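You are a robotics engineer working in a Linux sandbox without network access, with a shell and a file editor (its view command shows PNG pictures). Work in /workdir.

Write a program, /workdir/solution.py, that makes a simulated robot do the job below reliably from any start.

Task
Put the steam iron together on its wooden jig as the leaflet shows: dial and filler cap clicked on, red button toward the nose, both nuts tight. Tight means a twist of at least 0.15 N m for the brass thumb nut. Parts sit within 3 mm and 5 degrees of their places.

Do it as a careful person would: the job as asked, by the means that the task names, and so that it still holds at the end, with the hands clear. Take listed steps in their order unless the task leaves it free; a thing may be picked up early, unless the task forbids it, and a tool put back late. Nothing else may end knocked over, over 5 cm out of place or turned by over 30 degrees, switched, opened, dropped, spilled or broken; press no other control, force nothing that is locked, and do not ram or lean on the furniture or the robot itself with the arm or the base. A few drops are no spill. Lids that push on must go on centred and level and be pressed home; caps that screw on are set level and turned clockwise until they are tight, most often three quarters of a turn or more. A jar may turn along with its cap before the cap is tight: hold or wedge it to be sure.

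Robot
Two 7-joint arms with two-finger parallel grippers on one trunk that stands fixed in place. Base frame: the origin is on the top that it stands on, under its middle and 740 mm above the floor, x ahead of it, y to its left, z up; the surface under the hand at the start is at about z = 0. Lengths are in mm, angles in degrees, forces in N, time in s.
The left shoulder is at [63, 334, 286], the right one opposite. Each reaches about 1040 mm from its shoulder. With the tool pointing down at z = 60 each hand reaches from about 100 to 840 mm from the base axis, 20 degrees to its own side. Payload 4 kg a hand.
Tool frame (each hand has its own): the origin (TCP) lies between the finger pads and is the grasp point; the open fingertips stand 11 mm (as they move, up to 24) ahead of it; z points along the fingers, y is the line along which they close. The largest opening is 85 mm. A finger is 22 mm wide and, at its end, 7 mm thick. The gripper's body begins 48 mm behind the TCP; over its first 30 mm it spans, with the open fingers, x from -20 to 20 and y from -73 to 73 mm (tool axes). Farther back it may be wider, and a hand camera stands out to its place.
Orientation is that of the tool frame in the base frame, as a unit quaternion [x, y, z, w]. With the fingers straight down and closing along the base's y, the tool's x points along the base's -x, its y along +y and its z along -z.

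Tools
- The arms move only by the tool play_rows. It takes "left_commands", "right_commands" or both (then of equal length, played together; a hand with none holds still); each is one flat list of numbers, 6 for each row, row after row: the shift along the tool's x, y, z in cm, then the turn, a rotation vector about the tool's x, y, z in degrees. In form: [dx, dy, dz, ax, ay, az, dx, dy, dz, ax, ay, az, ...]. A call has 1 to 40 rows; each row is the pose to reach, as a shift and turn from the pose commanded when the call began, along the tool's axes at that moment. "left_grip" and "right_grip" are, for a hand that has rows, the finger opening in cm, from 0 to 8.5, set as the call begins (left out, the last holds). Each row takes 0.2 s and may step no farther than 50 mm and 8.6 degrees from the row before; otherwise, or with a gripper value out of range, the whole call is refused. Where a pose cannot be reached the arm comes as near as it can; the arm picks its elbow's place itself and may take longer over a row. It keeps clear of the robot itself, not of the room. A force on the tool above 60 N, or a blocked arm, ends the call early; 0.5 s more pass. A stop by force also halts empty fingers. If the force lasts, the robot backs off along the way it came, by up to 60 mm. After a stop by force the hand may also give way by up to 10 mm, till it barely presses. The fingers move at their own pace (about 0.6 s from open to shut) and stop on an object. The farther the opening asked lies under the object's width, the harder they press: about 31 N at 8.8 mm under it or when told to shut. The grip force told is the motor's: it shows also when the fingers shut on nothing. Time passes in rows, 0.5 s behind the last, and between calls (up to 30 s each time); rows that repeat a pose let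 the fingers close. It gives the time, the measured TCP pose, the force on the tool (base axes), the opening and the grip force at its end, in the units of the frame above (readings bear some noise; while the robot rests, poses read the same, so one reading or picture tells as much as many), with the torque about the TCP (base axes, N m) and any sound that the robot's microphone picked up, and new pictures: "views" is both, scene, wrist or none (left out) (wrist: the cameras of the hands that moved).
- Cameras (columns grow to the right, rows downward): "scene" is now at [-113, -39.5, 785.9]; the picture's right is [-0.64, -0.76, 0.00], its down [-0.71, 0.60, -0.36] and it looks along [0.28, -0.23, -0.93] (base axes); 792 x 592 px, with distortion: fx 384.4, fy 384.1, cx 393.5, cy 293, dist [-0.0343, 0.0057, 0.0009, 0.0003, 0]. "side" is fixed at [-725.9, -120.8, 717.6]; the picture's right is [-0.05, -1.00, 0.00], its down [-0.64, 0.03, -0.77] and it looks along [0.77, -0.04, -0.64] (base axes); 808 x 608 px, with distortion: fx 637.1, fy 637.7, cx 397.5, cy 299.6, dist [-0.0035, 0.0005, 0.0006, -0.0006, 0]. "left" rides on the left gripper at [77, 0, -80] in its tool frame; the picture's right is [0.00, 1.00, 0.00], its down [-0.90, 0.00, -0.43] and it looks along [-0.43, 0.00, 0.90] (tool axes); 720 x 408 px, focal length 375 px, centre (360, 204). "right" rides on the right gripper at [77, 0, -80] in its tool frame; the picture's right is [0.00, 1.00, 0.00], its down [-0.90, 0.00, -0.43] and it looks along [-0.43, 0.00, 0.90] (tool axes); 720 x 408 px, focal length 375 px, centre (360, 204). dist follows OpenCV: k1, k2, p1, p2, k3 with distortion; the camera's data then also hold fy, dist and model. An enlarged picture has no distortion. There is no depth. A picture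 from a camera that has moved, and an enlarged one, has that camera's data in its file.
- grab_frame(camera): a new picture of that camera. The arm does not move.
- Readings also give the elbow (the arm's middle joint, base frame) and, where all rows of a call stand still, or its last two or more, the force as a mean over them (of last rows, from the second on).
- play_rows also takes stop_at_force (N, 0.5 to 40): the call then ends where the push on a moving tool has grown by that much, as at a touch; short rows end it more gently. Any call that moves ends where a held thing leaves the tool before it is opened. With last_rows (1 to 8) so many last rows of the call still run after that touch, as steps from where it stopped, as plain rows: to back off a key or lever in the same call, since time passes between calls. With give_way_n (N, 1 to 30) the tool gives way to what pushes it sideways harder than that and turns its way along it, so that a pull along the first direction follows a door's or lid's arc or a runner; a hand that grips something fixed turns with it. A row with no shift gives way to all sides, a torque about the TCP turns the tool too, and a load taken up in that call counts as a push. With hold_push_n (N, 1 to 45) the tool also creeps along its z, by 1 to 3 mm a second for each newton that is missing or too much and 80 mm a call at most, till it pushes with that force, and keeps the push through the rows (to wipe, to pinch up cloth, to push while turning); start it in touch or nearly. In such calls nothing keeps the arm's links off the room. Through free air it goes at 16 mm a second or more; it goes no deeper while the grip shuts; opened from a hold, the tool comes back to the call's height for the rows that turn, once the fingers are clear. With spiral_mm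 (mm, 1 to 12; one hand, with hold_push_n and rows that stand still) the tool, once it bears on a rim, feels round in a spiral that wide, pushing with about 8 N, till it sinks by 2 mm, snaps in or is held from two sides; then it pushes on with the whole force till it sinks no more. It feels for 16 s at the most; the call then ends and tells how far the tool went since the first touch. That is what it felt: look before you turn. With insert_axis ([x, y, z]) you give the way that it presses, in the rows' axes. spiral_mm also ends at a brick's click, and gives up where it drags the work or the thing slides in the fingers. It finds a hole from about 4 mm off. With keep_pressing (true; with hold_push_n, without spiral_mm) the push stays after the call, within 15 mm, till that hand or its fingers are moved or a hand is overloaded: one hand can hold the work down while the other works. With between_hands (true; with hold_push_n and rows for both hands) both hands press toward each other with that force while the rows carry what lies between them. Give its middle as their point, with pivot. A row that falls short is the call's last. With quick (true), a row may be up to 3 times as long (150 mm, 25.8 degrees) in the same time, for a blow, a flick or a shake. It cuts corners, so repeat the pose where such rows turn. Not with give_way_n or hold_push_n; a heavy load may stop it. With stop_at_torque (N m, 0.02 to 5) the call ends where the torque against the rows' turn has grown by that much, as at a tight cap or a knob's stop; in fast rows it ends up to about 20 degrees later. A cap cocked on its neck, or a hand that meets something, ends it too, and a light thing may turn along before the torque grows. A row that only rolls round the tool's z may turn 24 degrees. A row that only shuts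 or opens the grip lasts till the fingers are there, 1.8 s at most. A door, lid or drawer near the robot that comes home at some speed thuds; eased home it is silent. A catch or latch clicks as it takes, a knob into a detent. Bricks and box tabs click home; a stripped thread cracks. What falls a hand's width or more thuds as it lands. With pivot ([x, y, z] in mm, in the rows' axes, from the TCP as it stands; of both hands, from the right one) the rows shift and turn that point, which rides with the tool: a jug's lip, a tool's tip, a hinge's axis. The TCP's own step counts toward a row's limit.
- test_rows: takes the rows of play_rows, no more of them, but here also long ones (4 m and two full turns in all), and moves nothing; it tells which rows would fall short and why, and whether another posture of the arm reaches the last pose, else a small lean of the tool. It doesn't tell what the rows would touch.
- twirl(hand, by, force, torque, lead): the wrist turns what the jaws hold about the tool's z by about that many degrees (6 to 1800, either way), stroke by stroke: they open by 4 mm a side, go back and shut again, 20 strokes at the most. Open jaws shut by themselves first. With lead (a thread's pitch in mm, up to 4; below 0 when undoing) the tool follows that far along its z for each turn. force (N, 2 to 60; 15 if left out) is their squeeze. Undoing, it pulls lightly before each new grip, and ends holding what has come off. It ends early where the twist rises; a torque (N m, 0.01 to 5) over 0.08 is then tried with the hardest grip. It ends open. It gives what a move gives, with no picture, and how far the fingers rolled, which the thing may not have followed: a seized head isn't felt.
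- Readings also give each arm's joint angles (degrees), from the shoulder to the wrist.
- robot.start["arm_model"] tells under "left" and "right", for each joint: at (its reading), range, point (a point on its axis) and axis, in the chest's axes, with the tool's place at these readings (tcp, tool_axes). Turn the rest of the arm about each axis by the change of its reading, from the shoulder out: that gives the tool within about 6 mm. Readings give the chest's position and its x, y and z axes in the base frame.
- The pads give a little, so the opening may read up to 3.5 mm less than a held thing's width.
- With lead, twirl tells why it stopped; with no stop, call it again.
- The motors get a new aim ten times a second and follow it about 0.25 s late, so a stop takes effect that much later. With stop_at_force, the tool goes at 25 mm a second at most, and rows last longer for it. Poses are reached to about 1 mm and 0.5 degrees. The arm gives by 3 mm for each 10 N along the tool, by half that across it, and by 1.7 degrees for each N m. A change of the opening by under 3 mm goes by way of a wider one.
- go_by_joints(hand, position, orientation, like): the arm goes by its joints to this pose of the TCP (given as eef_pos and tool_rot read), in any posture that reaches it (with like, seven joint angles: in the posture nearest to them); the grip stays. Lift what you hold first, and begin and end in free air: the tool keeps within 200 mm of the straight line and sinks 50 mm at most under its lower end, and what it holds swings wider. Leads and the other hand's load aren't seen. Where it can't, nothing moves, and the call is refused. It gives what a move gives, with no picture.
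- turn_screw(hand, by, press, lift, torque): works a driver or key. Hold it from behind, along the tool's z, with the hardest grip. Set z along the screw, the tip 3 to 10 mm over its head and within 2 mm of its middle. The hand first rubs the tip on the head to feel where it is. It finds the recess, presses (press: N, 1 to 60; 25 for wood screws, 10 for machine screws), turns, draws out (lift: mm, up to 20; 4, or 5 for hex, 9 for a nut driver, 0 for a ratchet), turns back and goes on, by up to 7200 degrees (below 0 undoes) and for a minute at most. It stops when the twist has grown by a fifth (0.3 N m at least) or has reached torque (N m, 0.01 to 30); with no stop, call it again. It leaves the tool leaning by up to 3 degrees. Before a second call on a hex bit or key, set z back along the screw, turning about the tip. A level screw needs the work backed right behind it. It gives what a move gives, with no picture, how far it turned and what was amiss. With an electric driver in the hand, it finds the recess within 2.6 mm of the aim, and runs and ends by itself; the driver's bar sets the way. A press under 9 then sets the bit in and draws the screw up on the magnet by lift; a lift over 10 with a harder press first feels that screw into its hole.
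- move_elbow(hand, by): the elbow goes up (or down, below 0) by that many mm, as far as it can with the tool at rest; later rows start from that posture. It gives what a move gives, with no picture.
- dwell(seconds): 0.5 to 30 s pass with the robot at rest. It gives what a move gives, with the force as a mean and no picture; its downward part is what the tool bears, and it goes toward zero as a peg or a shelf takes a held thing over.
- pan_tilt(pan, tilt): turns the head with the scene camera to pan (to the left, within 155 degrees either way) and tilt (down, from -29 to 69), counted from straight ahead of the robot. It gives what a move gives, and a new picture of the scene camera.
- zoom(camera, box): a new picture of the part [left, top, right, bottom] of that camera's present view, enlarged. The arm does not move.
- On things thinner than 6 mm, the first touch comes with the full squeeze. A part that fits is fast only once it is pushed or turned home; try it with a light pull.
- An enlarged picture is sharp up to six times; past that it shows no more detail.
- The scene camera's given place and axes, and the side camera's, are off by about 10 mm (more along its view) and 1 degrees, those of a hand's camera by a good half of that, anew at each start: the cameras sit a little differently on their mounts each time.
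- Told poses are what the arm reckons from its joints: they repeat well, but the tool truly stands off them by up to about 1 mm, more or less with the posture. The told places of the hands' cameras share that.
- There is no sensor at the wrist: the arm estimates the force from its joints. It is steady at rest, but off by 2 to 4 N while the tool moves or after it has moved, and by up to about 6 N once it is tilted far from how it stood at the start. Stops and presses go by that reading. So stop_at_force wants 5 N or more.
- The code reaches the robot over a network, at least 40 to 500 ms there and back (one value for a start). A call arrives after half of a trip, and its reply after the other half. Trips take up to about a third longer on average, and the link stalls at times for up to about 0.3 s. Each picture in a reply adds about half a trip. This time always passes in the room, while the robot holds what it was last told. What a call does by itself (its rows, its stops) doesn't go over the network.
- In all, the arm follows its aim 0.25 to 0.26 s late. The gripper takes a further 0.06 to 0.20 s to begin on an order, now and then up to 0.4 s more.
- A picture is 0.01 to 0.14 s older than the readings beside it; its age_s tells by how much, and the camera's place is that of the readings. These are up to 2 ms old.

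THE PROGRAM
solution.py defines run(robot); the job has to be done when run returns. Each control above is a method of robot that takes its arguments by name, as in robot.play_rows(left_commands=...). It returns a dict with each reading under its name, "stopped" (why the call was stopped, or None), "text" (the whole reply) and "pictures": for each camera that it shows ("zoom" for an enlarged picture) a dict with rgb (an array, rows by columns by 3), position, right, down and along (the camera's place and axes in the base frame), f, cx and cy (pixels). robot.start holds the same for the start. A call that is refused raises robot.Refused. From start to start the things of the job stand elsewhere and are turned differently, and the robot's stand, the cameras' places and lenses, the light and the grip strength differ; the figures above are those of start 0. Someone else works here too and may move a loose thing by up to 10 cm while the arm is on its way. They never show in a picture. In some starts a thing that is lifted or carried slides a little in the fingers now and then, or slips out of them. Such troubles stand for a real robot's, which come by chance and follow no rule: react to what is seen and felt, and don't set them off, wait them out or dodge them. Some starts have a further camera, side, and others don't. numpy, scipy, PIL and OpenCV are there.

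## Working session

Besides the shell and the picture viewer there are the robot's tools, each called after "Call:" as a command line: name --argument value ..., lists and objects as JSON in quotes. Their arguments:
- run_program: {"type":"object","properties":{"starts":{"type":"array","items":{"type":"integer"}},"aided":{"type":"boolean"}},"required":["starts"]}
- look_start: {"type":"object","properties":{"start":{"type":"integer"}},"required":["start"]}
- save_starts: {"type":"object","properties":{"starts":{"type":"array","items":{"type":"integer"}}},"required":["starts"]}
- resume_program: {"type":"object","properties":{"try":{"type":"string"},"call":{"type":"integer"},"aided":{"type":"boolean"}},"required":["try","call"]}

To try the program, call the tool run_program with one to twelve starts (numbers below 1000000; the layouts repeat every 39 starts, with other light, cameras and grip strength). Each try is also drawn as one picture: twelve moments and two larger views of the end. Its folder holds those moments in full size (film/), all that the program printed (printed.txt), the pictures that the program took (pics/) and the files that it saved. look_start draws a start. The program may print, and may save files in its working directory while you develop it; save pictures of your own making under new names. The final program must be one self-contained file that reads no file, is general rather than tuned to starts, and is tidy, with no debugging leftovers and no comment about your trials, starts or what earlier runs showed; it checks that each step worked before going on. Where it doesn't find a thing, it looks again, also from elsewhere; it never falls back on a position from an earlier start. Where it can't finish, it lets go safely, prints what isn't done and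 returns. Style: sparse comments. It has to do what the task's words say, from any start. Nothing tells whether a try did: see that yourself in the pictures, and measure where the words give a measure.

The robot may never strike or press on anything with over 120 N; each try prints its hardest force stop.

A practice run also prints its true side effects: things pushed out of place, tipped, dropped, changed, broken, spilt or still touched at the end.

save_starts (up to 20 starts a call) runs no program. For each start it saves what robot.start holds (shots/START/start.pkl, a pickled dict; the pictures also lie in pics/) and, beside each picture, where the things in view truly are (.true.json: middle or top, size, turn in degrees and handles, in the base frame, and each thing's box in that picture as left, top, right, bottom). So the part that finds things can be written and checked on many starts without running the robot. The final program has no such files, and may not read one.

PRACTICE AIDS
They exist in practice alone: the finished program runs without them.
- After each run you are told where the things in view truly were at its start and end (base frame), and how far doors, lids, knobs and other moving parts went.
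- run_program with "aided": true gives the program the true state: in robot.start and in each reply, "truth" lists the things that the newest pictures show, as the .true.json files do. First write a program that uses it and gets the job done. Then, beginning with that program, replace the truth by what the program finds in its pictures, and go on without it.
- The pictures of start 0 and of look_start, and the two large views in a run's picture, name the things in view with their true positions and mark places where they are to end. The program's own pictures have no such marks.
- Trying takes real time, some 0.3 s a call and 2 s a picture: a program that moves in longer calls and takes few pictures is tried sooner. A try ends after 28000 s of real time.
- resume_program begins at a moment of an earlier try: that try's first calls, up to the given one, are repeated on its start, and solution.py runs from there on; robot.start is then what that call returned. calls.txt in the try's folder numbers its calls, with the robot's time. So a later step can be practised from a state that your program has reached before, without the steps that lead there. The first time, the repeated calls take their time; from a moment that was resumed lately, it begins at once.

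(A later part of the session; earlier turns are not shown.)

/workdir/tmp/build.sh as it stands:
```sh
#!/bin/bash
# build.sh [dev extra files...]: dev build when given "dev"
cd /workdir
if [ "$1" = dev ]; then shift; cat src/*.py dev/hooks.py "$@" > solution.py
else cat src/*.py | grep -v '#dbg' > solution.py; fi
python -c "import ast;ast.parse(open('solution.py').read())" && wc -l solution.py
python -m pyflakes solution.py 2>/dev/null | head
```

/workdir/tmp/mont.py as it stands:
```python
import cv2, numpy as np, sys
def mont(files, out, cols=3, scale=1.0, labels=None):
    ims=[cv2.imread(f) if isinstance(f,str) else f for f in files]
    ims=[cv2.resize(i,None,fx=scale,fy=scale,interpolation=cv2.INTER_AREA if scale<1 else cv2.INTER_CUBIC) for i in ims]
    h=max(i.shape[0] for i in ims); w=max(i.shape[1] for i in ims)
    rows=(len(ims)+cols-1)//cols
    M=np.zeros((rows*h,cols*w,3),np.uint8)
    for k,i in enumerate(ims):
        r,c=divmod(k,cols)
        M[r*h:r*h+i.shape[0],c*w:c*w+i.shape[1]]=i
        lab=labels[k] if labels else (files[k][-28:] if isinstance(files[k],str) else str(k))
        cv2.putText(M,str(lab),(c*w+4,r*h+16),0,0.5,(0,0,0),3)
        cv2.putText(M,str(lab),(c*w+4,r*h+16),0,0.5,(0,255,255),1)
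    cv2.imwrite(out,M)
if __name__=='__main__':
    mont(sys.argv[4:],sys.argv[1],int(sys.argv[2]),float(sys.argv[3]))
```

```bash
cd /workdir && cat src/i_job.py; cat dev/hooks.py
```

```text
# ---------------------------------------------------------------- the job

# Heights over the seat: where a part is lined up, and the stages of its way down. Stages marked True pass a tight
# spot: the tips of the studs, the step under their threads, or the top of a post.
DESCENTS = {"plate": (14, [(0, False)]), "shield": (26, [(10, False)]),
            "tank": (118, [(112.5, False), (106, True), (95.5, False), (90, True), (68, False), (38, False), (7, False),
                           (0, False)]),
            "handle": (90, [(84.5, False), (78, True), (67.5, False), (62, True), (38, False), (7, False), (0, False)]),
            "dial": (18, [(1, False)]), "cap": (16, [(2, False)]), "nut": (38, [(21, False), (7, False)])}
CLICKING = ("dial", "cap")
PITCH, TWIST = 0.8, 0.25


class Job:
    def __init__(self, robot):
        self.rig = Rig(robot)
        self.bench = Bench(self.rig)
        self.hand, self.held, self.done = None, None, []

    # ---- the part in the hand; held.T is its pose from the hand's camera

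    def in_tool(self):
        return self.rig.eye[self.hand] @ self.held.T

    def load(self):
        return load_balls(self.held.kind, self.in_tool())

    def gripping(self):
        return self.held is not None and self.rig.opening(self.hand) > 12

    def check_hold(self, lying=False):
        """Measures where the part is in the fingers. Returns the sights, with the part masked."""
        rig, held, shape = self.rig, self.held, SHAPES[self.held.kind]
        sights = [rig.look(self.hand)]
        if not self.gripping():
            raise Trouble(f"the {held.kind} has left the fingers")
        if held.kind in ROUND:
            around = HULLS[held.kind].points * 1.3
            sights.append(rig.magnify(sights[0], apply(sights[0].T @ held.T, np.r_[around, around - 35 * EZ])))
        camera, seen = MOUNT @ rig.lens[self.hand], held.T
        resting = lambda x: seen @ nudge(x), [3, 3, 0.15, 0.05, 0.05, 0.01 if held.kind in ROUND else 3]
        sliding = lambda x: inv(camera) @ nudge(x) @ camera @ seen, [3, 0.1, 3, 0.05, 3, 0.05]
        starts = [(*resting, (x, y, 0, 0, 0, 0)) for x in (0, -5, 5) for y in (0, -3, 3) if lying]
        starts += [(*sliding, (x, 0, z, 0, tilt, 0))
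                   for tilt in (0, -7, 7, -15, 15, -23, 23, -32, 32) for x in (0, -7, 7) for z in (0, 6)]
        best = (0.0, seen)
        for k, (place, spread, start) in enumerate(starts):
            if lying and k == 9 and best[0] > 0.6:
                break
            x, share, count, _ = fit([(sight, shape, place) for sight in sights], start, spread, (4, 2.5, 1.5, 1, 0.7))
            best = max(best, (share * (count > 20) - 0.002 * k, place(x)), key=lambda result: result[0])
            if best[0] > 0.85 * held.trust:
                break
        log("  held", held.kind, round(best[0], 2), count, (inv(seen) @ best[1])[:3, 3], turn_of(inv(seen) @ best[1]), "tries", k); truth(held.kind, sights[0].T @ best[1]); snap("held", sights[-1], [(shape, best[1])], 2)  #dbg
        if best[0] < 0.42:
            raise Trouble(f"the {held.kind} does not sit in the fingers as it should")
        held.T, held.trust = best[1], best[0] if lying else held.trust
        for sight in sights:
            sight.mask_shape(shape, held.T @ np.diag([1.02, 1.04, 1.02, 1]))
        return sights

    # ---- on the table

    def approach(self, planner):
        """Brings an open hand close over the part, which may have been moved meanwhile. Returns the plan that holds."""
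        rig, bench, kind, looked, misses = self.rig, self.bench, planner.kind, False, 0
        for _ in range(14):
            bench.search(kind)
            plan = planner.best()
            hand, thing = plan.hand, plan.thing
            log("plan", kind, plan.purpose, hand, round(plan.cost, 1), plan.posture.round(), plan.shift)  #dbg
            if abs(rig.opening(hand) - plan.opening) > 3:
                rig.grip(hand, plan.opening)
            if not looked or np.abs(rig.joints(hand) - plan.posture).max() > 12:
                bench.travel(hand, plan.posture)
                self.hand, thing.trust, looked = hand, 0.2, True
                rig.rest()
                bench.note(rig.look(hand))
                continue
            goal = thing.T @ plan.grip
            rig.go(hand, shifted(goal, planner.sizes.retreat * way_out(goal)))
            rig.go(hand, shifted(goal, (115 if kind == "plate" else 50) * way_out(goal)), stop_at_force=12)
            sight = rig.look(hand)
            sight.covers = [(SHAPES[t.kind], inv(sight.T) @ t.T) for t in bench.stack()]
            T, share = fit_freely([sight], kind, thing.T, (3, 2, 1.5, 1), 1)[:2] if thing.askew else sight.close_up(kind, thing.T)
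            log("  close look", (inv(thing.T) @ T)[:2, 3], round(share, 2)); truth(kind, T); snap("close", sight, [(SHAPES[kind], inv(sight.T) @ T)], 2)  #dbg
            if share > (0.5 if thing.askew else 0.65):
                thing.T, bench.tones[kind] = T, sight.tones_of(kind, T)
                return plan
            bench.loose.remove(thing)
            rig.go(hand, shifted(goal, planner.sizes.retreat * way_out(goal)))
            misses += 1
            if thing.askew or misses % 2 == 0 and kind in bench.tones:
                bench.locate(kind, thing.T[:2, 3])
            else:
                bench.note(rig.look(hand))
        raise Trouble(f"the {kind} could not be approached")

    def grasp(self, plan):
        rig, hand, thing = self.rig, plan.hand, plan.thing
        goal = thing.T @ plan.grip
        rig.go(hand, shifted(goal, (108 if thing.kind == "plate" else 32) * way_out(goal)), 1.2, stop_at_force=12)
        thing.trust = 0.2
        if rig.advance(hand, goal, 4) > 3:
            raise Trouble(f"the fingers met something on their way to the {thing.kind}")
        rig.grip(hand, 0)
        rig.rest()
        if abs(rig.opening(hand) - GRIPS[thing.kind].width) > (4 if plan.purpose in ("seat", "lay") else 22):
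            raise Trouble(f"the fingers did not shut on the {thing.kind} as they should")

    def lift(self, plan):
        rig, hand, thing = self.rig, plan.hand, plan.thing
        start = rig.tool(hand)
        self.held = Thing(thing.kind, inv(start @ rig.eye[hand]) @ thing.T, 0.9)
        try:
            self.check_hold(lying=True)
        except Trouble:
            self.held = None
            raise
        self.bench.loose.remove(thing)
        rig.move(hand, raised(start, 35), 8)
        rig.go(hand, shifted(start, GRIPS[thing.kind].retreat * way_out(start)), pace=15)
        self.check_hold()

    def rescue(self, plan):
        """Lifts a part that lies askew straight up, gently, since it may hang on the studs."""
        rig, hand, thing = self.rig, plan.hand, plan.thing
        self.held = Thing(thing.kind, inv(plan.grip @ rig.eye[hand]), 0.9)
        self.bench.loose.remove(thing)
        foot = apply(thing.T, HULLS[thing.kind].points)[:, 2].min()
        rig.wriggle(hand, raised(rig.tool(hand), np.clip(JIG_TOP + STUD_TOP + 15 - foot, 50, 160)), 1)
        with suppress(Trouble):
            self.check_hold()

    def tow(self, plan):
        rig, hand, thing = self.rig, plan.hand, plan.thing
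        before = rig.tool(hand)
        rig.advance(hand, shifted(before, plan.shift + 1.5 * EZ), 5, 15)
        thing.T = shifted(thing.T, (rig.tool(hand) - before)[:3, 3] * [1, 1, 0])
        self.leave(plan.opening, GRIPS[thing.kind].retreat * way_out(before))
        self.bench.note(rig.look(hand))

    def lay_down(self, planner):
        rig, hand, kind = self.rig, self.hand, self.held.kind
        place, posture = planner.resting_place(hand, self.in_tool())
        log("lay down", place[:2, 3], round(yaw_of(place)))  #dbg
        self.bench.travel(hand, posture, self.load())
        rig.rest()
        with suppress(Trouble):
            self.check_hold()
        if not self.gripping():
            raise Trouble(f"the {kind} has left the fingers")
        goal = place @ inv(self.in_tool())
        rig.advance(hand, raised(goal, 30), 5, 12)
        rig.advance(hand, raised(goal, -1.5), 2)
        self.bench.loose.append(Thing(kind, levelled(place), 0.3))
        self.leave(GRIPS[kind].opening, GRIPS[kind].retreat * way_out(goal))

    def leave(self, opening, shift):
        self.rig.grip(self.hand, opening)
        self.held = None
        self.rig.go(self.hand, shifted(self.rig.tool(self.hand), shift), pace=15)

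    # ---- on the jig

    def look_past(self):
        """Moves the part to either side for views of what it is to go onto."""
        rig, hand, kind = self.rig, self.hand, self.held.kind
        here = rig.tool(hand)
        across = self.bench.jig[:3, 1] * (32 + 1.4 * SHAPES[kind].points[:, 1].max())
        tools = np.array([shifted(here, across), shifted(here, -across)])
        Q, ok = rig.arms[hand].reach(np.tile(rig.joints(hand), (2, 1)), tools)
        free = ok & (self.bench.space(hand, now=True).room(Q, rig.opening(hand), self.load(), True) > 8)
        sights = []
        for tool in tools[free] if free.any() else [here]:
            rig.go(hand, tool, pace=15)
            sights += self.check_hold()
        self.bench.inspect(sights)
        rig.go(hand, here, pace=15)

    def tool_for(self, name, turn, height):
        """The tool's pose that has the part level, `height` over its seat."""
        return raised(self.bench.seat(name) @ turn, height) @ inv(self.in_tool())

    def line_up(self, name, turn, height):
        rig, hand = self.rig, self.hand
        for attempt in range(4):
            goal = self.tool_for(name, turn, height)
            distance, angle = apart(goal, rig.tool(hand))
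            log("  line up", round(distance, 2), round(angle, 2))  #dbg
            if attempt and distance < 0.9 and angle < 0.6:
                break
            if distance > 30:
                rig.go(hand, raised(goal, (rig.tool(hand) - goal)[2, 3]), pace=12)
            rig.go(hand, goal, 0.9, pace=5, stop_at_force=12)
            sights = self.check_hold()
            if self.held.kind in ROUND:
                self.bench.inspect(sights)

    def lower(self, name, turn, height, radius):
        """Takes the part one stage down. If it hangs or tips instead, returns the height at which it does."""
        rig, hand, before = self.rig, self.hand, self.held.T
        if radius:
            rig.wriggle(hand, self.tool_for(name, turn, height), radius)
        else:
            goal = self.tool_for(name, turn, height or -3)
            rig.advance(hand, goal, 1 + apart(goal, rig.tool(hand))[0] / 12)
        part = inv(self.bench.seat(name)) @ self.check_hold()[0].T @ self.held.T
        log("  stage", height, radius, part[:3, 3], turn_of(part), rig.read(hand, "force"))  #dbg
        top = part[2, 3] + np.radians(lean_of(part)) * (12 if self.held.kind in ROUND else 62)
        tipped = self.held.kind not in ROUND and apart(before, self.held.T)[1] > 1
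        return top if top > height + (1.3 if tipped else 2.1 if radius else 3) else None

    def insert(self, name, turn):
        """Lowers the part stage by stage. Where it hangs, it is levelled and tried again in wider circles."""
        rig, hand = self.rig, self.hand
        hover, stages = DESCENTS[self.held.kind]
        self.line_up(name, turn, hover)
        stages, radius, misses = list(stages), 1.3, 0
        while stages and misses < 5 and radius < 2.5:
            height, tight = stages[0]
            hung = self.lower(name, turn, height, radius * tight)
            if hung is None:
                stages, radius = stages[1:], 1.3
                continue
            stages = stages if tight else [(max(height, hung - 4), True)] + stages
            radius, misses = radius + 0.5 * tight, misses + 1
            rig.move(hand, self.tool_for(name, turn, hung + 3), 1)
            self.check_hold()
        if stages:
            rig.wriggle(hand, self.tool_for(name, turn, hover + 6), 1)
            self.check_hold()
        return not stages

    def install(self, planner):
        rig, bench, hand, name, kind = self.rig, self.bench, self.hand, planner.name, planner.kind
        turns = np.array([flat(0, 0, 0, yaw) for yaw in range(0, 360 if kind in ROUND else 1, 15)])
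        cost, _, Q = planner.over_seat(hand, turns @ inv(self.in_tool()))
        k = (cost + np.abs(Q - rig.joints(hand)).max(axis=1) / 100).argmin()
        if np.isinf(cost[k]):
            raise Trouble(f"the {kind} cannot be put on as it is held")
        bench.travel(hand, Q[k], self.load())
        over = rig.tool(hand)
        for _ in range(2):
            if kind not in ROUND:
                rig.go(hand, raised(rig.tool(hand), (over - rig.tool(hand))[2, 3]), pace=12)
                self.look_past()
            keep(self, "insert")  #dbg
            if self.insert(name, turns[k]):
                break
        else:
            raise Trouble(f"the {kind} does not go onto its seat")
        if kind in CLICKING:
            rig.move(hand, raised(rig.tool(hand), -9), 0.6, stop_at_force=11)
        bench.mounted[name] = inv(bench.jig) @ raised(bench.seat(name), 6 * (kind == "nut"))
        self.leave(GRIPS[kind].width + 14, (over - rig.tool(hand))[2, 3] * EZ)
        self.verify(name)

    def verify(self, name):
        """A part that does not sit where it belongs counts as loose again."""
        bench = self.bench
        share = bench.inspect([self.rig.look(self.hand)], name)
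        T = bench.jig @ bench.mounted[name]
        off = inv(bench.seat(name)) @ T; log("verify", name, round(share, 2), off[:3, 3], round(lean_of(off), 2), round(yaw_of(off), 2)); truth(kind_of(name), T)  #dbg
        if share < 0.5 or not bench.sits(name, T):
            del bench.mounted[name]
            bench.lost[kind_of(name)] = T[:2, 3]
            raise Trouble(f"the {name} does not sit right")

    def mount(self, name):
        bench, planner = self.bench, Planner(self.bench, name)
        for _ in range(9):
            bench.search(planner.kind)
            for thing in bench.loose:
                if thing.kind == planner.kind and bench.sits(name, thing.T):
                    bench.loose.remove(thing)
                    seat = bench.seat(name)
                    bench.mounted[name] = inv(bench.jig) @ seat @ flat(*(inv(seat) @ thing.T)[:3, 3])
                    return
            plan = self.approach(planner)
            self.grasp(plan)
            {"tow": self.tow, "rescue": self.rescue}.get(plan.purpose, self.lift)(plan)
            if plan.purpose == "seat":
                return self.install(planner)
            if self.held is not None:
                self.lay_down(planner)
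        raise Trouble(f"the {name} could not be brought within reach")

    def stand_over(self, name, height, opening):
        """Brings a hand upright over a mounted part. Returns its pose with the fingertips `height` over the part's foot."""
        rig, bench = self.rig, self.bench
        rise, options = GRIPS[kind_of(name)].rise, []
        foot = (bench.jig @ bench.mounted[name])[:3, 3]
        tools = np.array([downward(foot + (height + fingertip(opening)) * EZ, yaw) for yaw in range(-180, 180, 15)])
        for hand in bench.hands():
            cost, _, Q = bench.space(hand).postures(raised(tools, 4), rise * EZ, opening + 14)
            cost += np.abs(Q - rig.joints(hand)).max(axis=1) / 60 + np.abs(Q[:, 6]) / 200
            options.append((cost.min(), hand, cost.argmin(), Q))
        cost, hand, k, Q = min(options, key=lambda option: option[0])
        if np.isinf(cost):
            raise Trouble(f"no hand gets at the {name}")
        bench.travel(hand, Q[k])
        self.hand = hand
        rig.rest()
        bench.inspect([rig.look(hand)])
        return shifted(tools[k], (bench.jig @ bench.mounted[name])[:3, 3] - foot)

    def click(self, name):
        """Each part snaps as it takes and pops as it comes off; what has not snapped is pressed with shut fingers."""
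        rig = self.rig
        names = CLICKING[:CLICKING.index(name) + 1]
        for pressed in names[::-1]:
            if rig.sounds.count("snap") - rig.sounds.count("pop") < len(names):
                top = self.stand_over(pressed, 16, 0)
                rig.grip(self.hand, 0)
                rig.go(self.hand, raised(top, 10), 1.0, stop_at_force=12)
                rig.move(self.hand, raised(top, -15), 1, stop_at_force=24)
                rig.go(self.hand, raised(top, GRIPS[pressed].rise), pace=15)
        if rig.sounds.count("snap") - rig.sounds.count("pop") < len(names):
            raise Trouble(f"the {name} has not clicked on")

    def tighten(self, name):
        rig, bench, sizes = self.rig, self.bench, GRIPS["nut"]
        start = self.stand_over(name, 3.5, sizes.width)
        hand, travel = self.hand, (inv(bench.seat(name)) @ bench.jig @ bench.mounted[name])[2, 3]
        rig.grip(hand, sizes.width + 14)
        rig.go(hand, raised(start, 20), 1.0, pace=12)
        if rig.advance(hand, start, 3) > 3:
            raise Trouble(f"the fingers met something on their way to the {name}")
        rolled, stops = 0.0, 0
        while stops < 2 and rolled < 6000:
            reply = rig.call("twirl", hand=hand, by=720, force=15 if rolled < 2000 else 60, torque=TWIST, lead=PITCH)
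            rolled += reply["fingers rolled"]
            stops = stops + 1 if reply["stopped"] else 0
            log("  twirl", rolled, reply["stopped"], (rig.tool(hand) - start)[:3, 3]); truth("nut", start, True)  #dbg
            sunk = min(PITCH * rolled / 360, max(travel - 1.5, 0))
            rig.move(hand, raised(rig.tool(hand), (start - rig.tool(hand))[2, 3] - sunk))
        self.leave(sizes.width + 14, sizes.rise * EZ)
        bench.mounted[name] = raised(bench.mounted[name], -min(PITCH * rolled / 360, travel))
        self.verify(name)
        if stops < 2 or (inv(bench.seat(name)) @ bench.jig @ bench.mounted[name])[2, 3] > 2.7:
            raise Trouble(f"the {name} is not tight")

    # ---- the whole

    def step(self, name):
        keep(self, "step " + name)  #dbg
        if name not in self.bench.mounted:
            self.mount(name)
        if name in CLICKING:
            self.click(name)
        if kind_of(name) == "nut":
            self.tighten(name)
        self.done.append(name)

    def recover(self):
        """Lays down what is held and draws the hand back."""
        rig, hand = self.rig, self.hand
        if hand is None:
            return
        if self.gripping():
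            with suppress(Trouble):
                rig.move(hand, raised(rig.tool(hand), max(175 - (rig.tool(hand) @ self.in_tool())[2, 3], 0)), 6)
                name = next(name for name in SEATS if name not in self.bench.mounted)
                return self.lay_down(Planner(self.bench, name))
        if self.gripping():
            rig.advance(hand, raised(rig.tool(hand), -(rig.tool(hand) @ self.in_tool())[2, 3] - 5), 4)
        if self.held is not None:
            self.bench.lost[self.held.kind] = (rig.tool(hand) @ self.in_tool())[:2, 3]
        self.held = None
        with suppress(Trouble):
            if rig.read(hand, "finger_force") > 5:
                rig.grip(hand, rig.opening(hand) + 16)
            tool = rig.tool(hand)
            rig.move(hand, shifted(tool, np.clip(230 - tool[2, 3], 0, 170) * way_out(tool)), 15)

    def persist(self, action, *arguments):
        for _ in range(5):
            try:
                return action(*arguments)
            except Trouble as trouble:
                print(f"Setback: {trouble}.")
                self.recover()
        raise Trouble("too many setbacks")

    def run(self):
        with suppress(Trouble):
            self.persist(self.bench.survey)
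            for name in SEATS:
                self.persist(self.step, name)
        for hand in HANDS:
            with suppress(Trouble):
                self.bench.park(hand)
        left = [name for name in SEATS if name not in self.done]
        print("Not done: " + ", ".join(left) + "." if left else "The iron is put together.")


def run(robot):
    Job(robot).run()

import pickle, time
np.set_printoptions(precision=2, suppress=True, linewidth=190)
NAMES={'sole plate':'plate','cream heat shield':'shield','green water tank':'tank','grey handle':'handle','black heat dial':'dial','yellow filler cap':'cap','brass thumb nut':'nut','leaflet':'leaflet'}
DBG={'n':0,'truth':[],'verbose':0}
def log(*a): print(f"[{DBG['n']}]",*a)
import re
def short(t):
    t=str(t)
    t=re.sub(r"(left|right) joints allow a turn about the tool's z of: \[.*?\]",'',t)
    t=t.replace('the force on the tool changed by as much as was asked','FORCE').replace("the commanded pose now lies on the row's line, as far along as the tool got",'').replace(' (right hand)','').replace(' (left hand)','').replace('stopped in row','row')
    return t[:420]
def trace(rig,name,a,r):
    DBG['n']+=1
    if 'truth' in r: DBG['truth']=r['truth']
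    ex=[l for l in r['text'].split('\n') if l.strip() and not l.startswith(('left_','right_','chest','head','clock','truth'))]
    h=a.get('hand') or ('left' if 'left_commands' in a else 'right' if 'right_commands' in a else None)
    if name=='go_by_joints':
        d=np.abs(rig.joints(h)-a['like']).max()
        if d>6: log('  posture off',h,rig.joints(h)-a['like'])
        ex=ex[1:]
    if not h and any('hear' in l for l in ex): log(' >',name,short(' / '.join(l for l in ex if 'hear' in l)))
    if h and (r['stopped'] or DBG['verbose'] and name!='go_by_joints' or any('sound' in l or 'hear' in l for l in ex)):
        log(' >',name,{k:v for k,v in a.items() if 'commands' not in k and k not in('position','like','orientation')},'t',r.get('clock'),rig.read(h,'eef_pos'),'F',rig.read(h,'force'),'w',rig.opening(h),rig.read(h,'finger_force'),'|',short(r['stopped']),'|',short(' / '.join(ex)))
def truth(kind,T,top=False):
    c=[t for t in DBG['truth'] if NAMES.get(t['name'])==kind]
    if c:
        t=min(c,key=lambda t:norm(T[:2,3]-t['centre'][:2])); print('      TRUE',t['centre'][:2],t['yaw'],t['tilt'],t.get('foot_top_z'),'est',T[:3,3],round(yaw_of(T),1),round(lean_of(T),1))
def report(b,s):
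    log('note',s.camera,' '.join(f'{t.kind[:2]}({t.T[0,3]:.0f},{t.T[1,3]:.0f}'+('' if t.kind in ROUND else f',{yaw_of(t.T):.0f}')+f'|{t.trust:.2f})' for t in sorted(b.loose,key=lambda t:t.kind)),'MISSING '+' '.join(b.missing()) if b.missing() else '')
def snap(name,sight,items,s=1):
    img=cv2.resize(sight.rgb[...,::-1],None,fx=s,fy=s,interpolation=cv2.INTER_CUBIC)
    for (shape,T),col in zip(items,[(255,0,255),(0,255,0),(0,0,255),(255,255,0),(255,0,0),(0,255,255)]*3):
        i=shape.seen_from(inv(T)[:3,3]); P=apply(T,shape.points[i]); ok=sight.in_sight(P)
        for u in (sight.pixels(P[ok])+.5)*s-.5: cv2.circle(img,(int(u[0]*16),int(u[1]*16)),12,col,-1,cv2.LINE_AA,4)
    cv2.imwrite(f"d{DBG['n']:03d}_{name}.jpg",img,[1,88])
    pickle.dump(dict(f=sight.f,centre=sight.centre,T=sight.T,mask=cv2.imencode('.png',(sight.depth>0).astype(np.uint8))[1],items=[(next(k for k in SHAPES if SHAPES[k] is s),T) for s,T in items]),open(f"d{DBG['n']:03d}_{name}.pkl",'wb'))

def keep(job,tag):
    r,b=job.rig,job.bench; th=lambda t:None if t is None else (t.kind,t.T,t.trust)
    d=dict(rig={k:getattr(r,k) for k in('lens','frame','eye','blue','calibrated','sounds')},model={k:r.robot.start[k] for k in('arm_model','chest position') if k in r.robot.start},
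       bench={k:getattr(b,k) for k in('jig','mounted','area','walls','floor','doubt','first_bodies','tones','lost')},table=b.table[::7],loose=[th(t) for t in b.loose],held=th(job.held),hand=job.hand,done=job.done)
    pickle.dump(d,open(f"k{DBG['n']}.pkl",'wb')); log('KEEP',tag)
def revive(robot,run,call):
    d=pickle.load(open(f'/workdir/runs/{run}/k{call}.pkl','rb')); DBG['n']=call
    for k,v in d['model'].items(): robot.start.setdefault(k,v)
    robot.start.update({k:v for k,v in robot.dwell(seconds=0.5).items() if k not in('pictures',)})
    j=Job(robot); j.rig.__dict__.update(d['rig']); j.bench.__dict__.update(d['bench']); j.bench.table=d['table']
    j.bench.loose=[Thing(*t) for t in d['loose']]; j.held=d['held'] and Thing(*d['held']); j.hand=d['hand']; j.done=d['done']
    return j
def dump(b,name,kind,place,sights):
    pickle.dump(dict(kind=kind,place=place,tones=b.tones.get(kind),truth=[t for t in DBG['truth'] if NAMES.get(t['name'])==kind],loose=[(t.kind,t.T) for t in b.loose],jig=b.jig,mounted=b.mounted,
        sights=[dict(jpg=cv2.imencode('.png',s.rgb)[1],T=s.T,f=s.f,centre=s.centre,blue=s.blue,depth=cv2.imencode('.png',s.depth.astype(np.uint16))[1]) for s in sights]),open(f"L{DBG['n']:04d}_{kind}.pkl",'wb'))
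```

```bash
cd /workdir && tmp/build.sh dev dev/drops.py && cat tmp/dev2.py
```

```text
2031 solution.py
import pickle,sys,json,os,glob,time
sys.path.insert(0,'/workdir/tmp')
from mont import mont
for f in sorted(glob.glob("/workdir/src/*.py"))+["/workdir/dev/hooks.py"]: exec(compile(open(f).read(),f,'exec'))
np.set_printoptions(precision=2,suppress=True,linewidth=170)
def draw(view,shape,T,img=None,col=(255,0,255),s=1):
    if img is None: img=cv2.resize(view.rgb[...,::-1],None,fx=s,fy=s,interpolation=cv2.INTER_CUBIC)
    i=shape.seen_from(inv(T)[:3,3]); P=apply(T,shape.points[i]); ok=view.in_sight(P)
    for u in (view.pixels(P[ok])+.5)*s-.5: cv2.circle(img,(int(u[0]*16),int(u[1]*16)),12,col,-1,cv2.LINE_AA,4)
    return img
def truth(i):
    T={}
    for f in glob.glob(f'/workdir/shots/{i}/pics/*.true.json'):
        for t in json.load(open(f))['things']: T[(t['name'],tuple(t['centre']))]=t
    return list(T.values())
def start(i): return pickle.load(open(f'/workdir/shots/{i}/start.pkl','rb'))
def load(base):
    base=base.replace('.png','')
    c=json.load(open(base+'.json')); c={k:(np.array(v) if isinstance(v,list) else v) for k,v in c.items()}
    c['rgb']=cv2.imread(base+'.png')[...,::-1]; return c
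NAMES={'sole plate':'plate','cream heat shield':'shield','green water tank':'tank','grey handle':'handle','black heat dial':'dial','yellow filler cap':'cap','brass thumb nut':'nut','leaflet':'leaflet'}
def layout(i):
    s=start(i); tr=truth(i)
    arms={h:Arm(s['arm_model'][h],np.array(s['chest position'])) for h in HANDS}
    things=[(NAMES[t['name']],flat(*t['centre'][:2],0,t['yaw'])) for t in tr]
    return s,arms,things
def room(i):
    J,_=pickle.load(open('/workdir/tmp/jigs.pkl','rb'))[i]
    s,arms,things=layout(i)
    walls=[]
    for n,d in ((-J[:3,1],480),(-J[:3,0],690)):
        off=n@J[:3,3]-d+30
        off=min(off,min(n@a.shoulder for a in arms.values())-75)
        walls.append((n,off))
    return s,arms,things,J,walls
def wsight(png,opening=85,lens=np.eye(4),blue=None):
    s=Sight(load(png) if isinstance(png,str) else png,blue); s.camera='left'; s.T=s.told@lens
    s.mask_shape(fingers(opening),inv(MOUNT@lens)); s.balance(); return s
def fit6(s,shape,T0,reaches=(12,8,5,3,2,1.5),spread=[10,10,10,3,3,3]):
    st=inv(s.T)@T0
    x,sh,n,se=fit([(s,shape,lambda x:st@pose(x[:3],x[3:]))],np.zeros(6),spread,reaches)
    return st@pose(x[:3],x[3:]),sh,n,se
def pic(run,call):
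    calls=[int(l.split()[0]) for l in open(f'/workdir/runs/{run}/calls.txt') if l.split()[-1] in('grab_frame','zoom','pan_tilt')]
    fs=sorted((f for f in glob.glob(f'/workdir/runs/{run}/pics/*.png') if not os.path.basename(f).startswith('000')),key=lambda f:int(os.path.basename(f).split('_')[0]))
    return fs[calls.index(call)]
def bundle(build,p0,items,prior=1.0,reaches=(1.5,1,.8,.6,.6)):
    """items: [sight,T from camera]; refines shape parameters and poses"""
    p=np.array(p0,float); counts=build(p,None).counts; n=len(p)
    for reach in reaches:
        sh=build(p,counts); ds=[build(p+1e-3*e,counts) for e in np.eye(n)]
        rows=[];R=[];W=[];L=[]
        for k,(s,T) in enumerate(items):
            px=np.clip(reach*s.f/np.median(apply(T,sh.points)[:,2]),2,45)
            i,nr,uv,w=s.edges(sh,T,px)
            res=lambda S,T:((s.pixels(apply(T,S.points[i]))-uv)*nr).sum(1)
            r=res(sh,T); J=np.zeros((len(r),n+6*len(items)))
            for j in range(n): J[:,j]=(res(ds[j],T)-r)/1e-3
            for j in range(6): J[:,n+6*k+j]=(res(sh,T@nudge(1e-3*np.eye(6)[j]))-r)/1e-3
            rows.append(J);R.append(r);W.append(w);L.append(np.full(len(r),px))
        J,r,w0,L=map(np.concatenate,(rows,R,W,L)); mv=np.zeros(J.shape[1])
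        P=np.r_[np.broadcast_to(prior,n)**-2.,np.tile([.1,.1,.1,4,1,.1],len(items))]
        for width in(1.2,.9,.7,.6,.6):
            w=w0*np.maximum(0,1-((r+J@mv)/(width*L))**2)**2
            H=J.T@(J*w[:,None])+np.diag(P); mv=-np.linalg.solve(H,J.T@(w*r)+P*np.r_[p-p0,np.zeros(6*len(items))])
        p=p+mv[:n]
        for k,it in enumerate(items): it[1]=it[1]@nudge(mv[n+6*k:n+6*k+6])
    print('rms',np.sqrt((w*(r+J@mv)**2).sum()/w.sum()),'se',np.sqrt(np.diag(inv(H)))[:n])
    return p,build(p,None)
def snapped(run,call,name):
    d=pickle.load(open(f'/workdir/runs/{run}/d{call:03d}_{name}.pkl','rb'))
    if name=='insp0':
        k=call
        while True:
            k-=1
            try:
                f=pic(run,k); break
            except ValueError: pass
    else: f=pic(run,call)
    s=Sight(load(f)); s.T=d['T']; s.camera='left'
    s.depth=np.where(cv2.imdecode(d['mask'],0)>0,FAR,0).astype(np.float32)
    assert abs(s.f-d['f'])<1
    return s,d['items']
class Fake:
    class Refused(Exception): pass
    def __init__(s,i): s.start=start(i%39)
    def dwell(s,**k): return {}
def offline(run,call): return revive(Fake(int(run.split('start')[1])),run,call)
```

Call:
run_program --starts '[0,2]' --aided true

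```text
start 0: the program ran to its end; ended at 148 s after 67 calls; force stops 0; side effects: none; picture: runs/015_start0/film.png
truly, at the start (base frame, mm): sole plate middle [201.0, 117.0, 67.0], turned -127.0 degrees; cream heat shield middle [-256.0, -225.0, 9.0], turned -117.0 degrees; green water tank middle [364.0, -66.0, 19.0], turned -140.0 degrees; grey handle middle [-79.0, -405.0, 33.0], turned 76.0 degrees; black heat dial middle [220.0, -70.0, 8.0], turned 144.0 degrees; yellow filler cap middle [195.0, -203.0, 8.0], turned -171.0 degrees; brass thumb nut middle [139.0, -318.0, 7.0], turned 46.0 degrees; brass thumb nut middle [136.0, -251.0, 7.0], turned 11.0 degrees; leaflet middle [202.0, -446.0, 133.0], turned -135.0 degrees
truly, at the end (base frame, mm): sole plate middle [201.0, 117.0, 67.0], turned -127.0 degrees; cream heat shield middle [-256.0, -225.0, 9.0], turned -117.0 degrees; green water tank middle [364.0, -66.0, 19.0], turned -140.0 degrees; grey handle middle [-79.0, -405.0, 33.0], turned 76.0 degrees; black heat dial middle [220.0, -70.0, 8.0], turned 144.0 degrees; yellow filler cap middle [195.0, -203.0, 8.0], turned -171.0 degrees; brass thumb nut middle [139.0, -318.0, 7.0], turned 46.0 degrees; brass thumb nut middle [136.0, -251.0, 7.0], turned 11.0 degrees; leaflet middle [202.0, -446.0, 133.0], turned -135.0 degrees
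there is no way for the left arm. there is no way for the left arm. there is no way for the left arm. there is no way for the left arm. there is no way for the left arm. Not done: plate, shield, tank, dial, cap, handle, nut 1, nut 2. 127s

start 2: the program ran to its end; ended at 1483 s after 698 calls; force stops 0; side effects: si sole was dropped, not set down; si tank was dropped, not set down; si skirt was dropped, not set down; picture: runs/015_start2/film.png
truly, at the start (base frame, mm): sole plate middle [185.0, 71.0, 67.0], turned 75.0 degrees; cream heat shield middle [226.0, -460.0, 9.0], turned -169.0 degrees; green water tank middle [379.0, 78.0, 19.0], turned -94.0 degrees; grey handle middle [444.0, -585.0, 33.0], turned 3.0 degrees; black heat dial middle [456.0, -353.0, 8.0], turned 20.0 degrees; yellow filler cap middle [600.0, 125.0, 8.0], turned 68.0 degrees; brass thumb nut middle [455.0, -162.0, 7.0], turned 22.0 degrees; brass thumb nut middle [182.0, -325.0, 7.0], turned 165.0 degrees; leaflet middle [614.0, -235.0, 133.0], turned -90.0 degrees
truly, at the end (base frame, mm): sole plate middle [311.0, -209.0, 79.0], turned -90.0 degrees; cream heat shield middle [310.0, -209.0, 27.0], turned -90.0 degrees; green water tank middle [494.0, -163.0, 18.0], turned -91.0 degrees; grey handle middle [444.0, -585.0, 33.0], turned 3.0 degrees; black heat dial middle [456.0, -353.0, 8.0], turned 20.0 degrees; yellow filler cap middle [600.0, 125.0, 8.0], turned 68.0 degrees; brass thumb nut middle [455.0, -162.0, 7.0], turned 23.0 degrees; brass thumb nut middle [182.0, -325.0, 7.0], turned 165.0 degrees
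forced drop. forced drop. forced drop. no tank was found. no tank was found. no tank was found. the tank is out of reach. Not done: tank, dial, cap, handle, nut 1, nut 2. 1532s
```

```bash
cd /workdir; cut -c1-220 runs/015_start0/log.txt | head -60
```

```text
[8] note scene ji(-13,-167,-134|0.67) le(190,-455,-134|0.47) MISSING plate shield tank dial cap handle nut
[32] calibrated left 5 [ 0.32 -1.92 -4.74  0.05 -0.03  0.02] [   1.18 -156.26] -135.04 0.92 [0.17 0.32 0.07 0.05 0.03 0.03 0.04 0.03 0.03]
[37]   posture off right [-8.    0.04 -8.53 -0.13  0.39 -0.25 -0.75]
[47]   posture off right [-9.83  0.45 -9.36 -0.43 -0.4   0.18  0.57]
[52] calibrated right 5 [-1.67  1.24  6.39 -0.47  0.13  0.17] [  -0.19 -155.04] -134.97 0.95 [0.18 0.29 0.07 0.05 0.03 0.03 0.04 0.04 0.03]
[57] head [-4.34 16.27 -6.12] [ 0.34 -0.28  0.57] 0.82
[59]    hole 1.0 [ 195.33 -204.77]
[60]    hole 0.24 [ 134.49 -252.3 ]
[61]    hole 0.23 [ 137.99 -319.8 ]
[61] note scene ca(195,-204|0.71) di(220,-71|0.80) ha(-79,-406,76|0.76) le(202,-447,-134|0.46) nu(134,-252|0.65) nu(138,-320|0.53) sh(-257,-227,-117|0.76) ta(343,-81,-143|0.57) MISSING plate
[63]    hole 1.0 [ 197.09 -202.35]
[64]    hole 1.11 [ 141.51 -254.11]
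[65]    hole 0.24 [ 139.53 -316.46]
[65] note scene ca(197,-202|0.72) di(220,-71|0.77) ha(-79,-403,76|0.76) le(202,-447,-134|0.46) nu(134,-252|0.64) nu(139,-316|0.53) pl(203,118,-127|0.76) sh(-257,-227,-117|0.73) ta(358,-71,-141|0.58) 
[66] KEEP step plate
[66] plan plate seat left 3.9 [ 53.   1.  -0. 128.   0.  50.  74.] None
Setback: there is no way for the left arm.
[67] KEEP step plate
[67] plan plate seat left 3.9 [ 53.   1.  -0. 128.   0.  50.  74.] None
Setback: there is no way for the left arm.
[67] KEEP step plate
[67] plan plate seat left 3.9 [ 53.   1.  -0. 128.   0.  50.  74.] None
Setback: there is no way for the left arm.
[67] KEEP step plate
[67] plan plate seat left 3.9 [ 53.   1.  -0. 128.   0.  50.  74.] None
Setback: there is no way for the left arm.
[67] KEEP step plate
[67] plan plate seat left 3.9 [ 53.   1.  -0. 128.   0.  50.  74.] None
Setback: there is no way for the left arm.
Not done: plate, shield, tank, dial, cap, handle, nut 1, nut 2.
```

```bash
cd /workdir && grep -v -E "^\[[0-9]+\]   (held|stage|line up|inspect|hole)|TRUE" runs/015_start2/log.txt | cut -c1-230 | head -120
```

```text
[9] note scene ji(290,-232,-90|0.67) le(584,-258,-87|0.62) MISSING plate shield tank dial cap handle nut
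[31] calibrated left 5 [ 0.16 -0.07 -0.04  0.49  0.01 -0.33] [ 311.09 -208.93] -89.96 0.92 [0.2  0.23 0.06 0.04 0.03 0.02 0.04 0.03 0.03]
[50] calibrated right 5 [-4.11 -8.83 -1.81 -0.07 -0.44  0.  ] [ 309.56 -209.77] -90.0 0.86 [0.23 0.27 0.07 0.04 0.03 0.02 0.04 0.03 0.03]
[54] head [ -3.4   -4.45 -12.34] [-0.22 -1.45 -0.17] 0.95
[56]    hole 0.99 [602.81 127.35]
[57]    hole 0.2 [ 182.06 -322.93]
[58]    hole 0.21 [ 455.56 -160.77]
[58] note scene ca(603,127|0.77) di(458,-353|0.70) ha(448,-584,3|0.56) le(617,-233,-90|0.65) nu(182,-323|0.66) nu(455,-161|0.66) pl(185,72,75|0.76) sh(227,-460,-169|0.37) ta(381,79,-94|0.64) 
[60]    hole 0.21 [ 453.16 -160.14]
[61]    hole 0.19 [ 179.9  -322.27]
[61] note scene ca(603,127|0.74) di(455,-352|0.72) ha(444,-583,3|0.57) le(612,-234,-91|0.69) nu(453,-161|0.67) nu(180,-322|0.65) pl(184,72,75|0.75) sh(224,-459,-169|0.37) ta(379,78,-94|0.63) 
[62] KEEP step plate
[62] plan plate seat left 1.1 [  65.    7.   -0.  122.    0.   51. -140.] None
[64]   posture off left [-7.87  0.35 -7.59 -0.33 -0.26  0.09  0.4 ]
[67] note left ca(603,127|0.72) di(455,-352|0.69) ha(444,-583,3|0.56) le(612,-234,-91|0.68) nu(453,-161|0.65) nu(180,-322|0.64) pl(186,73,75|0.77) sh(224,-459,-169|0.37) ta(379,78,-94|0.62) 
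[67] plan plate seat left 0.7 [  65.    7.   -0.  122.    0.   51. -140.] None
[70]   close look [ 0.07 -0.16] 0.97
[83]  > play_rows {'left_grip': 5.4} t 176.1 [ 312.7 -178.6  198. ] F [ 3.1  0.9 -1.4] w 54.8 0.0 | None |  / heard: thud
[84] FORCED DROP plate jig [ 312.8 -178.6  197.6]
[84] KEEP drop
Setback: forced drop.
[86] KEEP step plate
[91]    hole 0.21 [ 452.68 -160.35]
[92]    hole 0.18 [ 179.69 -322.11]
[92] note scene ca(603,127|0.70) di(455,-352|0.71) ha(444,-583,3|0.64) le(612,-234,-91|0.69) nu(452,-160|0.65) nu(180,-322|0.64) sh(224,-459,-170|0.37) ta(379,78,-94|0.63) MISSING plate
[94]    hole 1.0 [602.84 127.48]
[95]    hole 0.22 [ 182.04 -322.95]
[96]    hole 0.21 [ 455.58 -160.61]
[96] note scene ca(603,127|0.74) di(458,-352|0.69) ha(444,-583,3|0.63) le(612,-234,-91|0.67) nu(182,-323|0.67) nu(456,-161|0.66) sh(224,-459,-170|0.37) ta(381,79,-94|0.64) MISSING plate
[108]   located plate [ 336.98 -209.87   16.68] -85 3 0.92 2474
[108] plan plate rescue left 12.8 [64. 41. -0. 64.  3. 73. 20.] None
[114]    hole 0.26 [ 455.16 -162.57]
[114] note left ca(603,127|0.72) di(458,-352|0.68) ha(444,-583,3|0.61) le(612,-234,-91|0.65) nu(455,-163|0.72) nu(182,-323|0.65) pl(337,-210,-85|0.20) sh(224,-459,-170|0.37) ta(381,79,-94|0.62) 
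[114] plan plate rescue left 12.3 [64. 41. -0. 64.  3. 73. 20.] None
[117]   close look [0.95 0.14] 0.93
[123] lay down [566.97 269.71] -30
[132] plan plate seat left 0.2 [ 6. 31. -0. 85.  0. 64. 24.] None
[135] note left ca(603,127|0.70) di(458,-352|0.66) ha(444,-583,3|0.60) le(612,-234,-91|0.63) nu(455,-163|0.70) nu(182,-323|0.64) pl(567,271,-30|0.64) sh(224,-459,-170|0.37) ta(381,79,-94|0.61) 
[135] plan plate seat left 0.2 [ 6. 31. -0. 85.  0. 64. 24.] None
[138]   close look [ 0.31 -0.43] 0.92
[154] KEEP insert
[158]  > play_rows {'stop_at_force': 7} t 345.3 [ 310.6 -198.6   43.9] F [ 3.2  1.2 -6.2] w 39.9 28.9 | row 9: FORCE;  |  / row 9: FORCE; 
[162] verify plate 0.83 [-0.07  0.48  1.29] 0.04 0.05
[162] KEEP step shield
[162] plan shield seat right 2.7 [-40.  10.  -7. 128.   7.  47.  38.] None
[166]   posture off right [ 8.07 -0.26  8.18  0.18 -0.06  0.02  0.16]
[169]    hole 0.33 [ 185.45 -325.25]
[169] note right ca(603,127|0.68) di(458,-352|0.64) ha(444,-583,3|0.59) le(612,-234,-91|0.62) nu(185,-325|0.87) nu(455,-163|0.68) sh(227,-459,-169|0.85) ta(381,79,-94|0.60) 
[169] plan shield seat right 1.8 [-39.  10.  -7. 127.   7.  47.  38.] None
[172]   close look [-0.1   0.02] 0.99
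[182]  > play_rows {'right_grip': 4.85} t 389.9 [ 270.1 -530.7  193.3] F [ 1.6 -0.7  1. ] w 48.7 0.1 | None |  / heard: thud
[183] FORCED DROP shield table [ 271.91 -529.69  193.4 ]
[183] KEEP drop
Setback: forced drop.
[185] KEEP step shield
[188]    hole 0.99 [600.73 126.75]
[189]    hole 0.22 [ 452.84 -160.38]
[190]    hole 0.86 [577.93 122.44]
[190] note scene ca(599,127|0.68) di(455,-352|0.72) ha(444,-583,3|0.64) le(612,-234,-91|0.73) nu(185,-325|0.83) nu(453,-161|0.66) sh(229,-461,-160|0.37) ta(379,78,-94|0.63) 
[192]    hole 0.99 [602.83 127.43]
[193]    hole 0.22 [ 455.44 -160.61]
[193] note scene ca(603,127|0.76) di(455,-352|0.70) ha(444,-583,3|0.63) le(616,-233,-90|0.77) nu(185,-325|0.80) nu(455,-161|0.65) sh(229,-461,-160|0.37) ta(381,79,-94|0.64) 
[193] plan shield seat right 2.3 [-38.  10.  -8. 127.   8.  47.  44.] None
[195]   posture off right [11.99 -0.38 12.01  0.43  0.11 -0.09  0.02]
[198]    hole 0.29 [ 185.59 -324.9 ]
[198] note right ca(603,127|0.74) di(455,-352|0.68) ha(444,-583,3|0.61) le(616,-233,-90|0.75) nu(186,-325|0.89) nu(455,-161|0.64) sh(232,-461,-160|0.82) ta(381,79,-94|0.62) 
[198] plan shield seat right 1.7 [-37.  10.  -8. 127.   8.  47.  44.] None
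[201]   close look [-0.25  0.15] 1.0
[217] KEEP insert
[225] verify shield 0.88 [-1.02  0.4  -0.27] 0.43 0.16
[225] KEEP step tank
[225] plan tank seat right 0.8 [54. 40. -0. 77.  0. 63. 32.] None
[230]    hole 0.98 [601.32 126.35]
[230] note right ca(601,126|0.73) di(455,-352|0.66) ha(444,-583,3|0.60) le(616,-233,-90|0.72) nu(186,-325|0.85) nu(455,-161|0.62) ta(380,78,-94|0.78) 
[230] plan tank seat right 0.5 [54. 40. -0. 78.  0. 63. 32.] None
[233]   close look [-0.31 -0.21] 0.8
[245] FORCED DROP tank jig [ 373.82 -170.9   219.99]
[245] KEEP drop
Setback: forced drop.
[247] KEEP step tank
[249] note scene ca(601,126|0.71) di(455,-352|0.72) ha(444,-583,3|0.59) le(616,-233,-90|0.70) nu(186,-325|0.82) nu(455,-161|0.61) MISSING tank
[251]    hole 0.99 [602.9  127.37]
[251] note scene ca(603,127|0.76) di(458,-353|0.69) ha(444,-583,3|0.58) le(616,-233,-90|0.68) nu(186,-325|0.78) nu(455,-161|0.60) MISSING tank
[255]   posture off right [-14.75   0.42 -14.24  -0.47  -0.4   -0.04   0.82]
[263]   located tank [ 497.25 -166.85   11.39] -91 20 0.36 1982
[263]   located tank [ 490.49 -191.14   38.96] -92 30 0.29 1975
[263]   located tank [69.83 23.18 72.91] 180 3 0.09 80
[275]   located tank [ 492.24 -163.24    8.7 ] -91 8 0.45 1864
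[275]   located tank [ 407.08 -220.81   33.82] -151 4 0.11 1031
[275]   located tank [ 494.24 -165.9    12.4 ] -92 11 0.47 1795
[277]   posture off right [ 9.3  -0.23  9.97  0.23 -0.53  0.    0.9 ]
[295]   located tank [-24.09  50.93  -3.49] 133 8 0.2 118
[295]   located tank [-48.11  84.01  24.97] 92 10 0.28 109
[295]   located tank [-104.14   52.93   63.7 ] -138 4 0.45 11
[308]   located tank [ 496.1  -163.3    14.46] -92 16 0.47 1195
[308]   located tank [ 489.55 -163.03   34.19] -91 22 0.34 1104
[308]   located tank [637.18 298.73 100.57] -3 3 0.06 35
[321]   located tank [ 512.27 -176.49   95.04] 94 20 0.32 159
[321]   located tank [ 106.99 -759.51   36.66] -133 2 0.0 169
[321]   located tank [ 121.08 -700.14   68.96] 0 1 0.01 98
[321] peer [ 161.97 -525.29    8.  ] 61
[325]    hole 0.15 [ 182.88 -324.26]
[325] note right ca(603,127|0.74) di(458,-353|0.68) ha(444,-583,3|0.57) le(616,-233,-90|0.66) nu(183,-324|0.79) nu(455,-161|0.59) MISSING tank
[325] peer [136.97 399.71   8.  ] 20
[329] note left ca(603,127|0.71) di(458,-353|0.66) ha(444,-583,3|0.57) le(616,-233,-90|0.65) nu(183,-324|0.76) nu(455,-161|0.58) MISSING tank
[329] peer [ 486.97 -175.29    8.  ] 96
[330]   posture off left [-7.3   0.12 -7.52 -0.23  0.15  0.16 -0.03]
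[334]    hole 1.0 [601.94 126.66]
[334] note left ca(602,127|0.97) di(457,-353|1.00) ha(444,-583,3|0.56) le(616,-233,-90|0.63) nu(183,-324|0.74) nu(455,-161|0.57) MISSING tank
[334] peer [  86.97 -375.29    8.  ] 23
[339] note right ca(602,127|0.92) di(457,-353|0.95) ha(444,-583,3|0.55) le(616,-233,-90|0.62) nu(183,-324|0.71) nu(455,-161|0.57) MISSING tank
[339] peer [61.97 -0.29  8.  ] 68
[340]   posture off right [ 6.3 -0.1  4.7  0.1  0.9  0.1 -1.4]
[344]    hole 0.14 [ 183.47 -321.86]
[344] note left ca(602,127|0.88) di(457,-353|0.91) ha(444,-583,3|0.55) le(616,-233,-90|0.61) nu(183,-322|0.77) nu(455,-161|0.56) MISSING tank
[344] peer [  86.97 -825.29    8.  ] 29
[348] note right ca(602,127|0.84) di(457,-353|0.86) ha(444,-583,3|0.54) le(616,-233,-90|0.60) nu(183,-322|0.74) nu(455,-161|0.55) MISSING tank
[348] peer [ 11.97 374.71   8.  ] 10
[351]   posture off left [-6.19 -0.18 -4.07 -0.04 -0.73  0.01  1.97]
[352]   posture off left [-6.89  0.07 -2.88 -0.05 -1.42  0.09  4.47]
```

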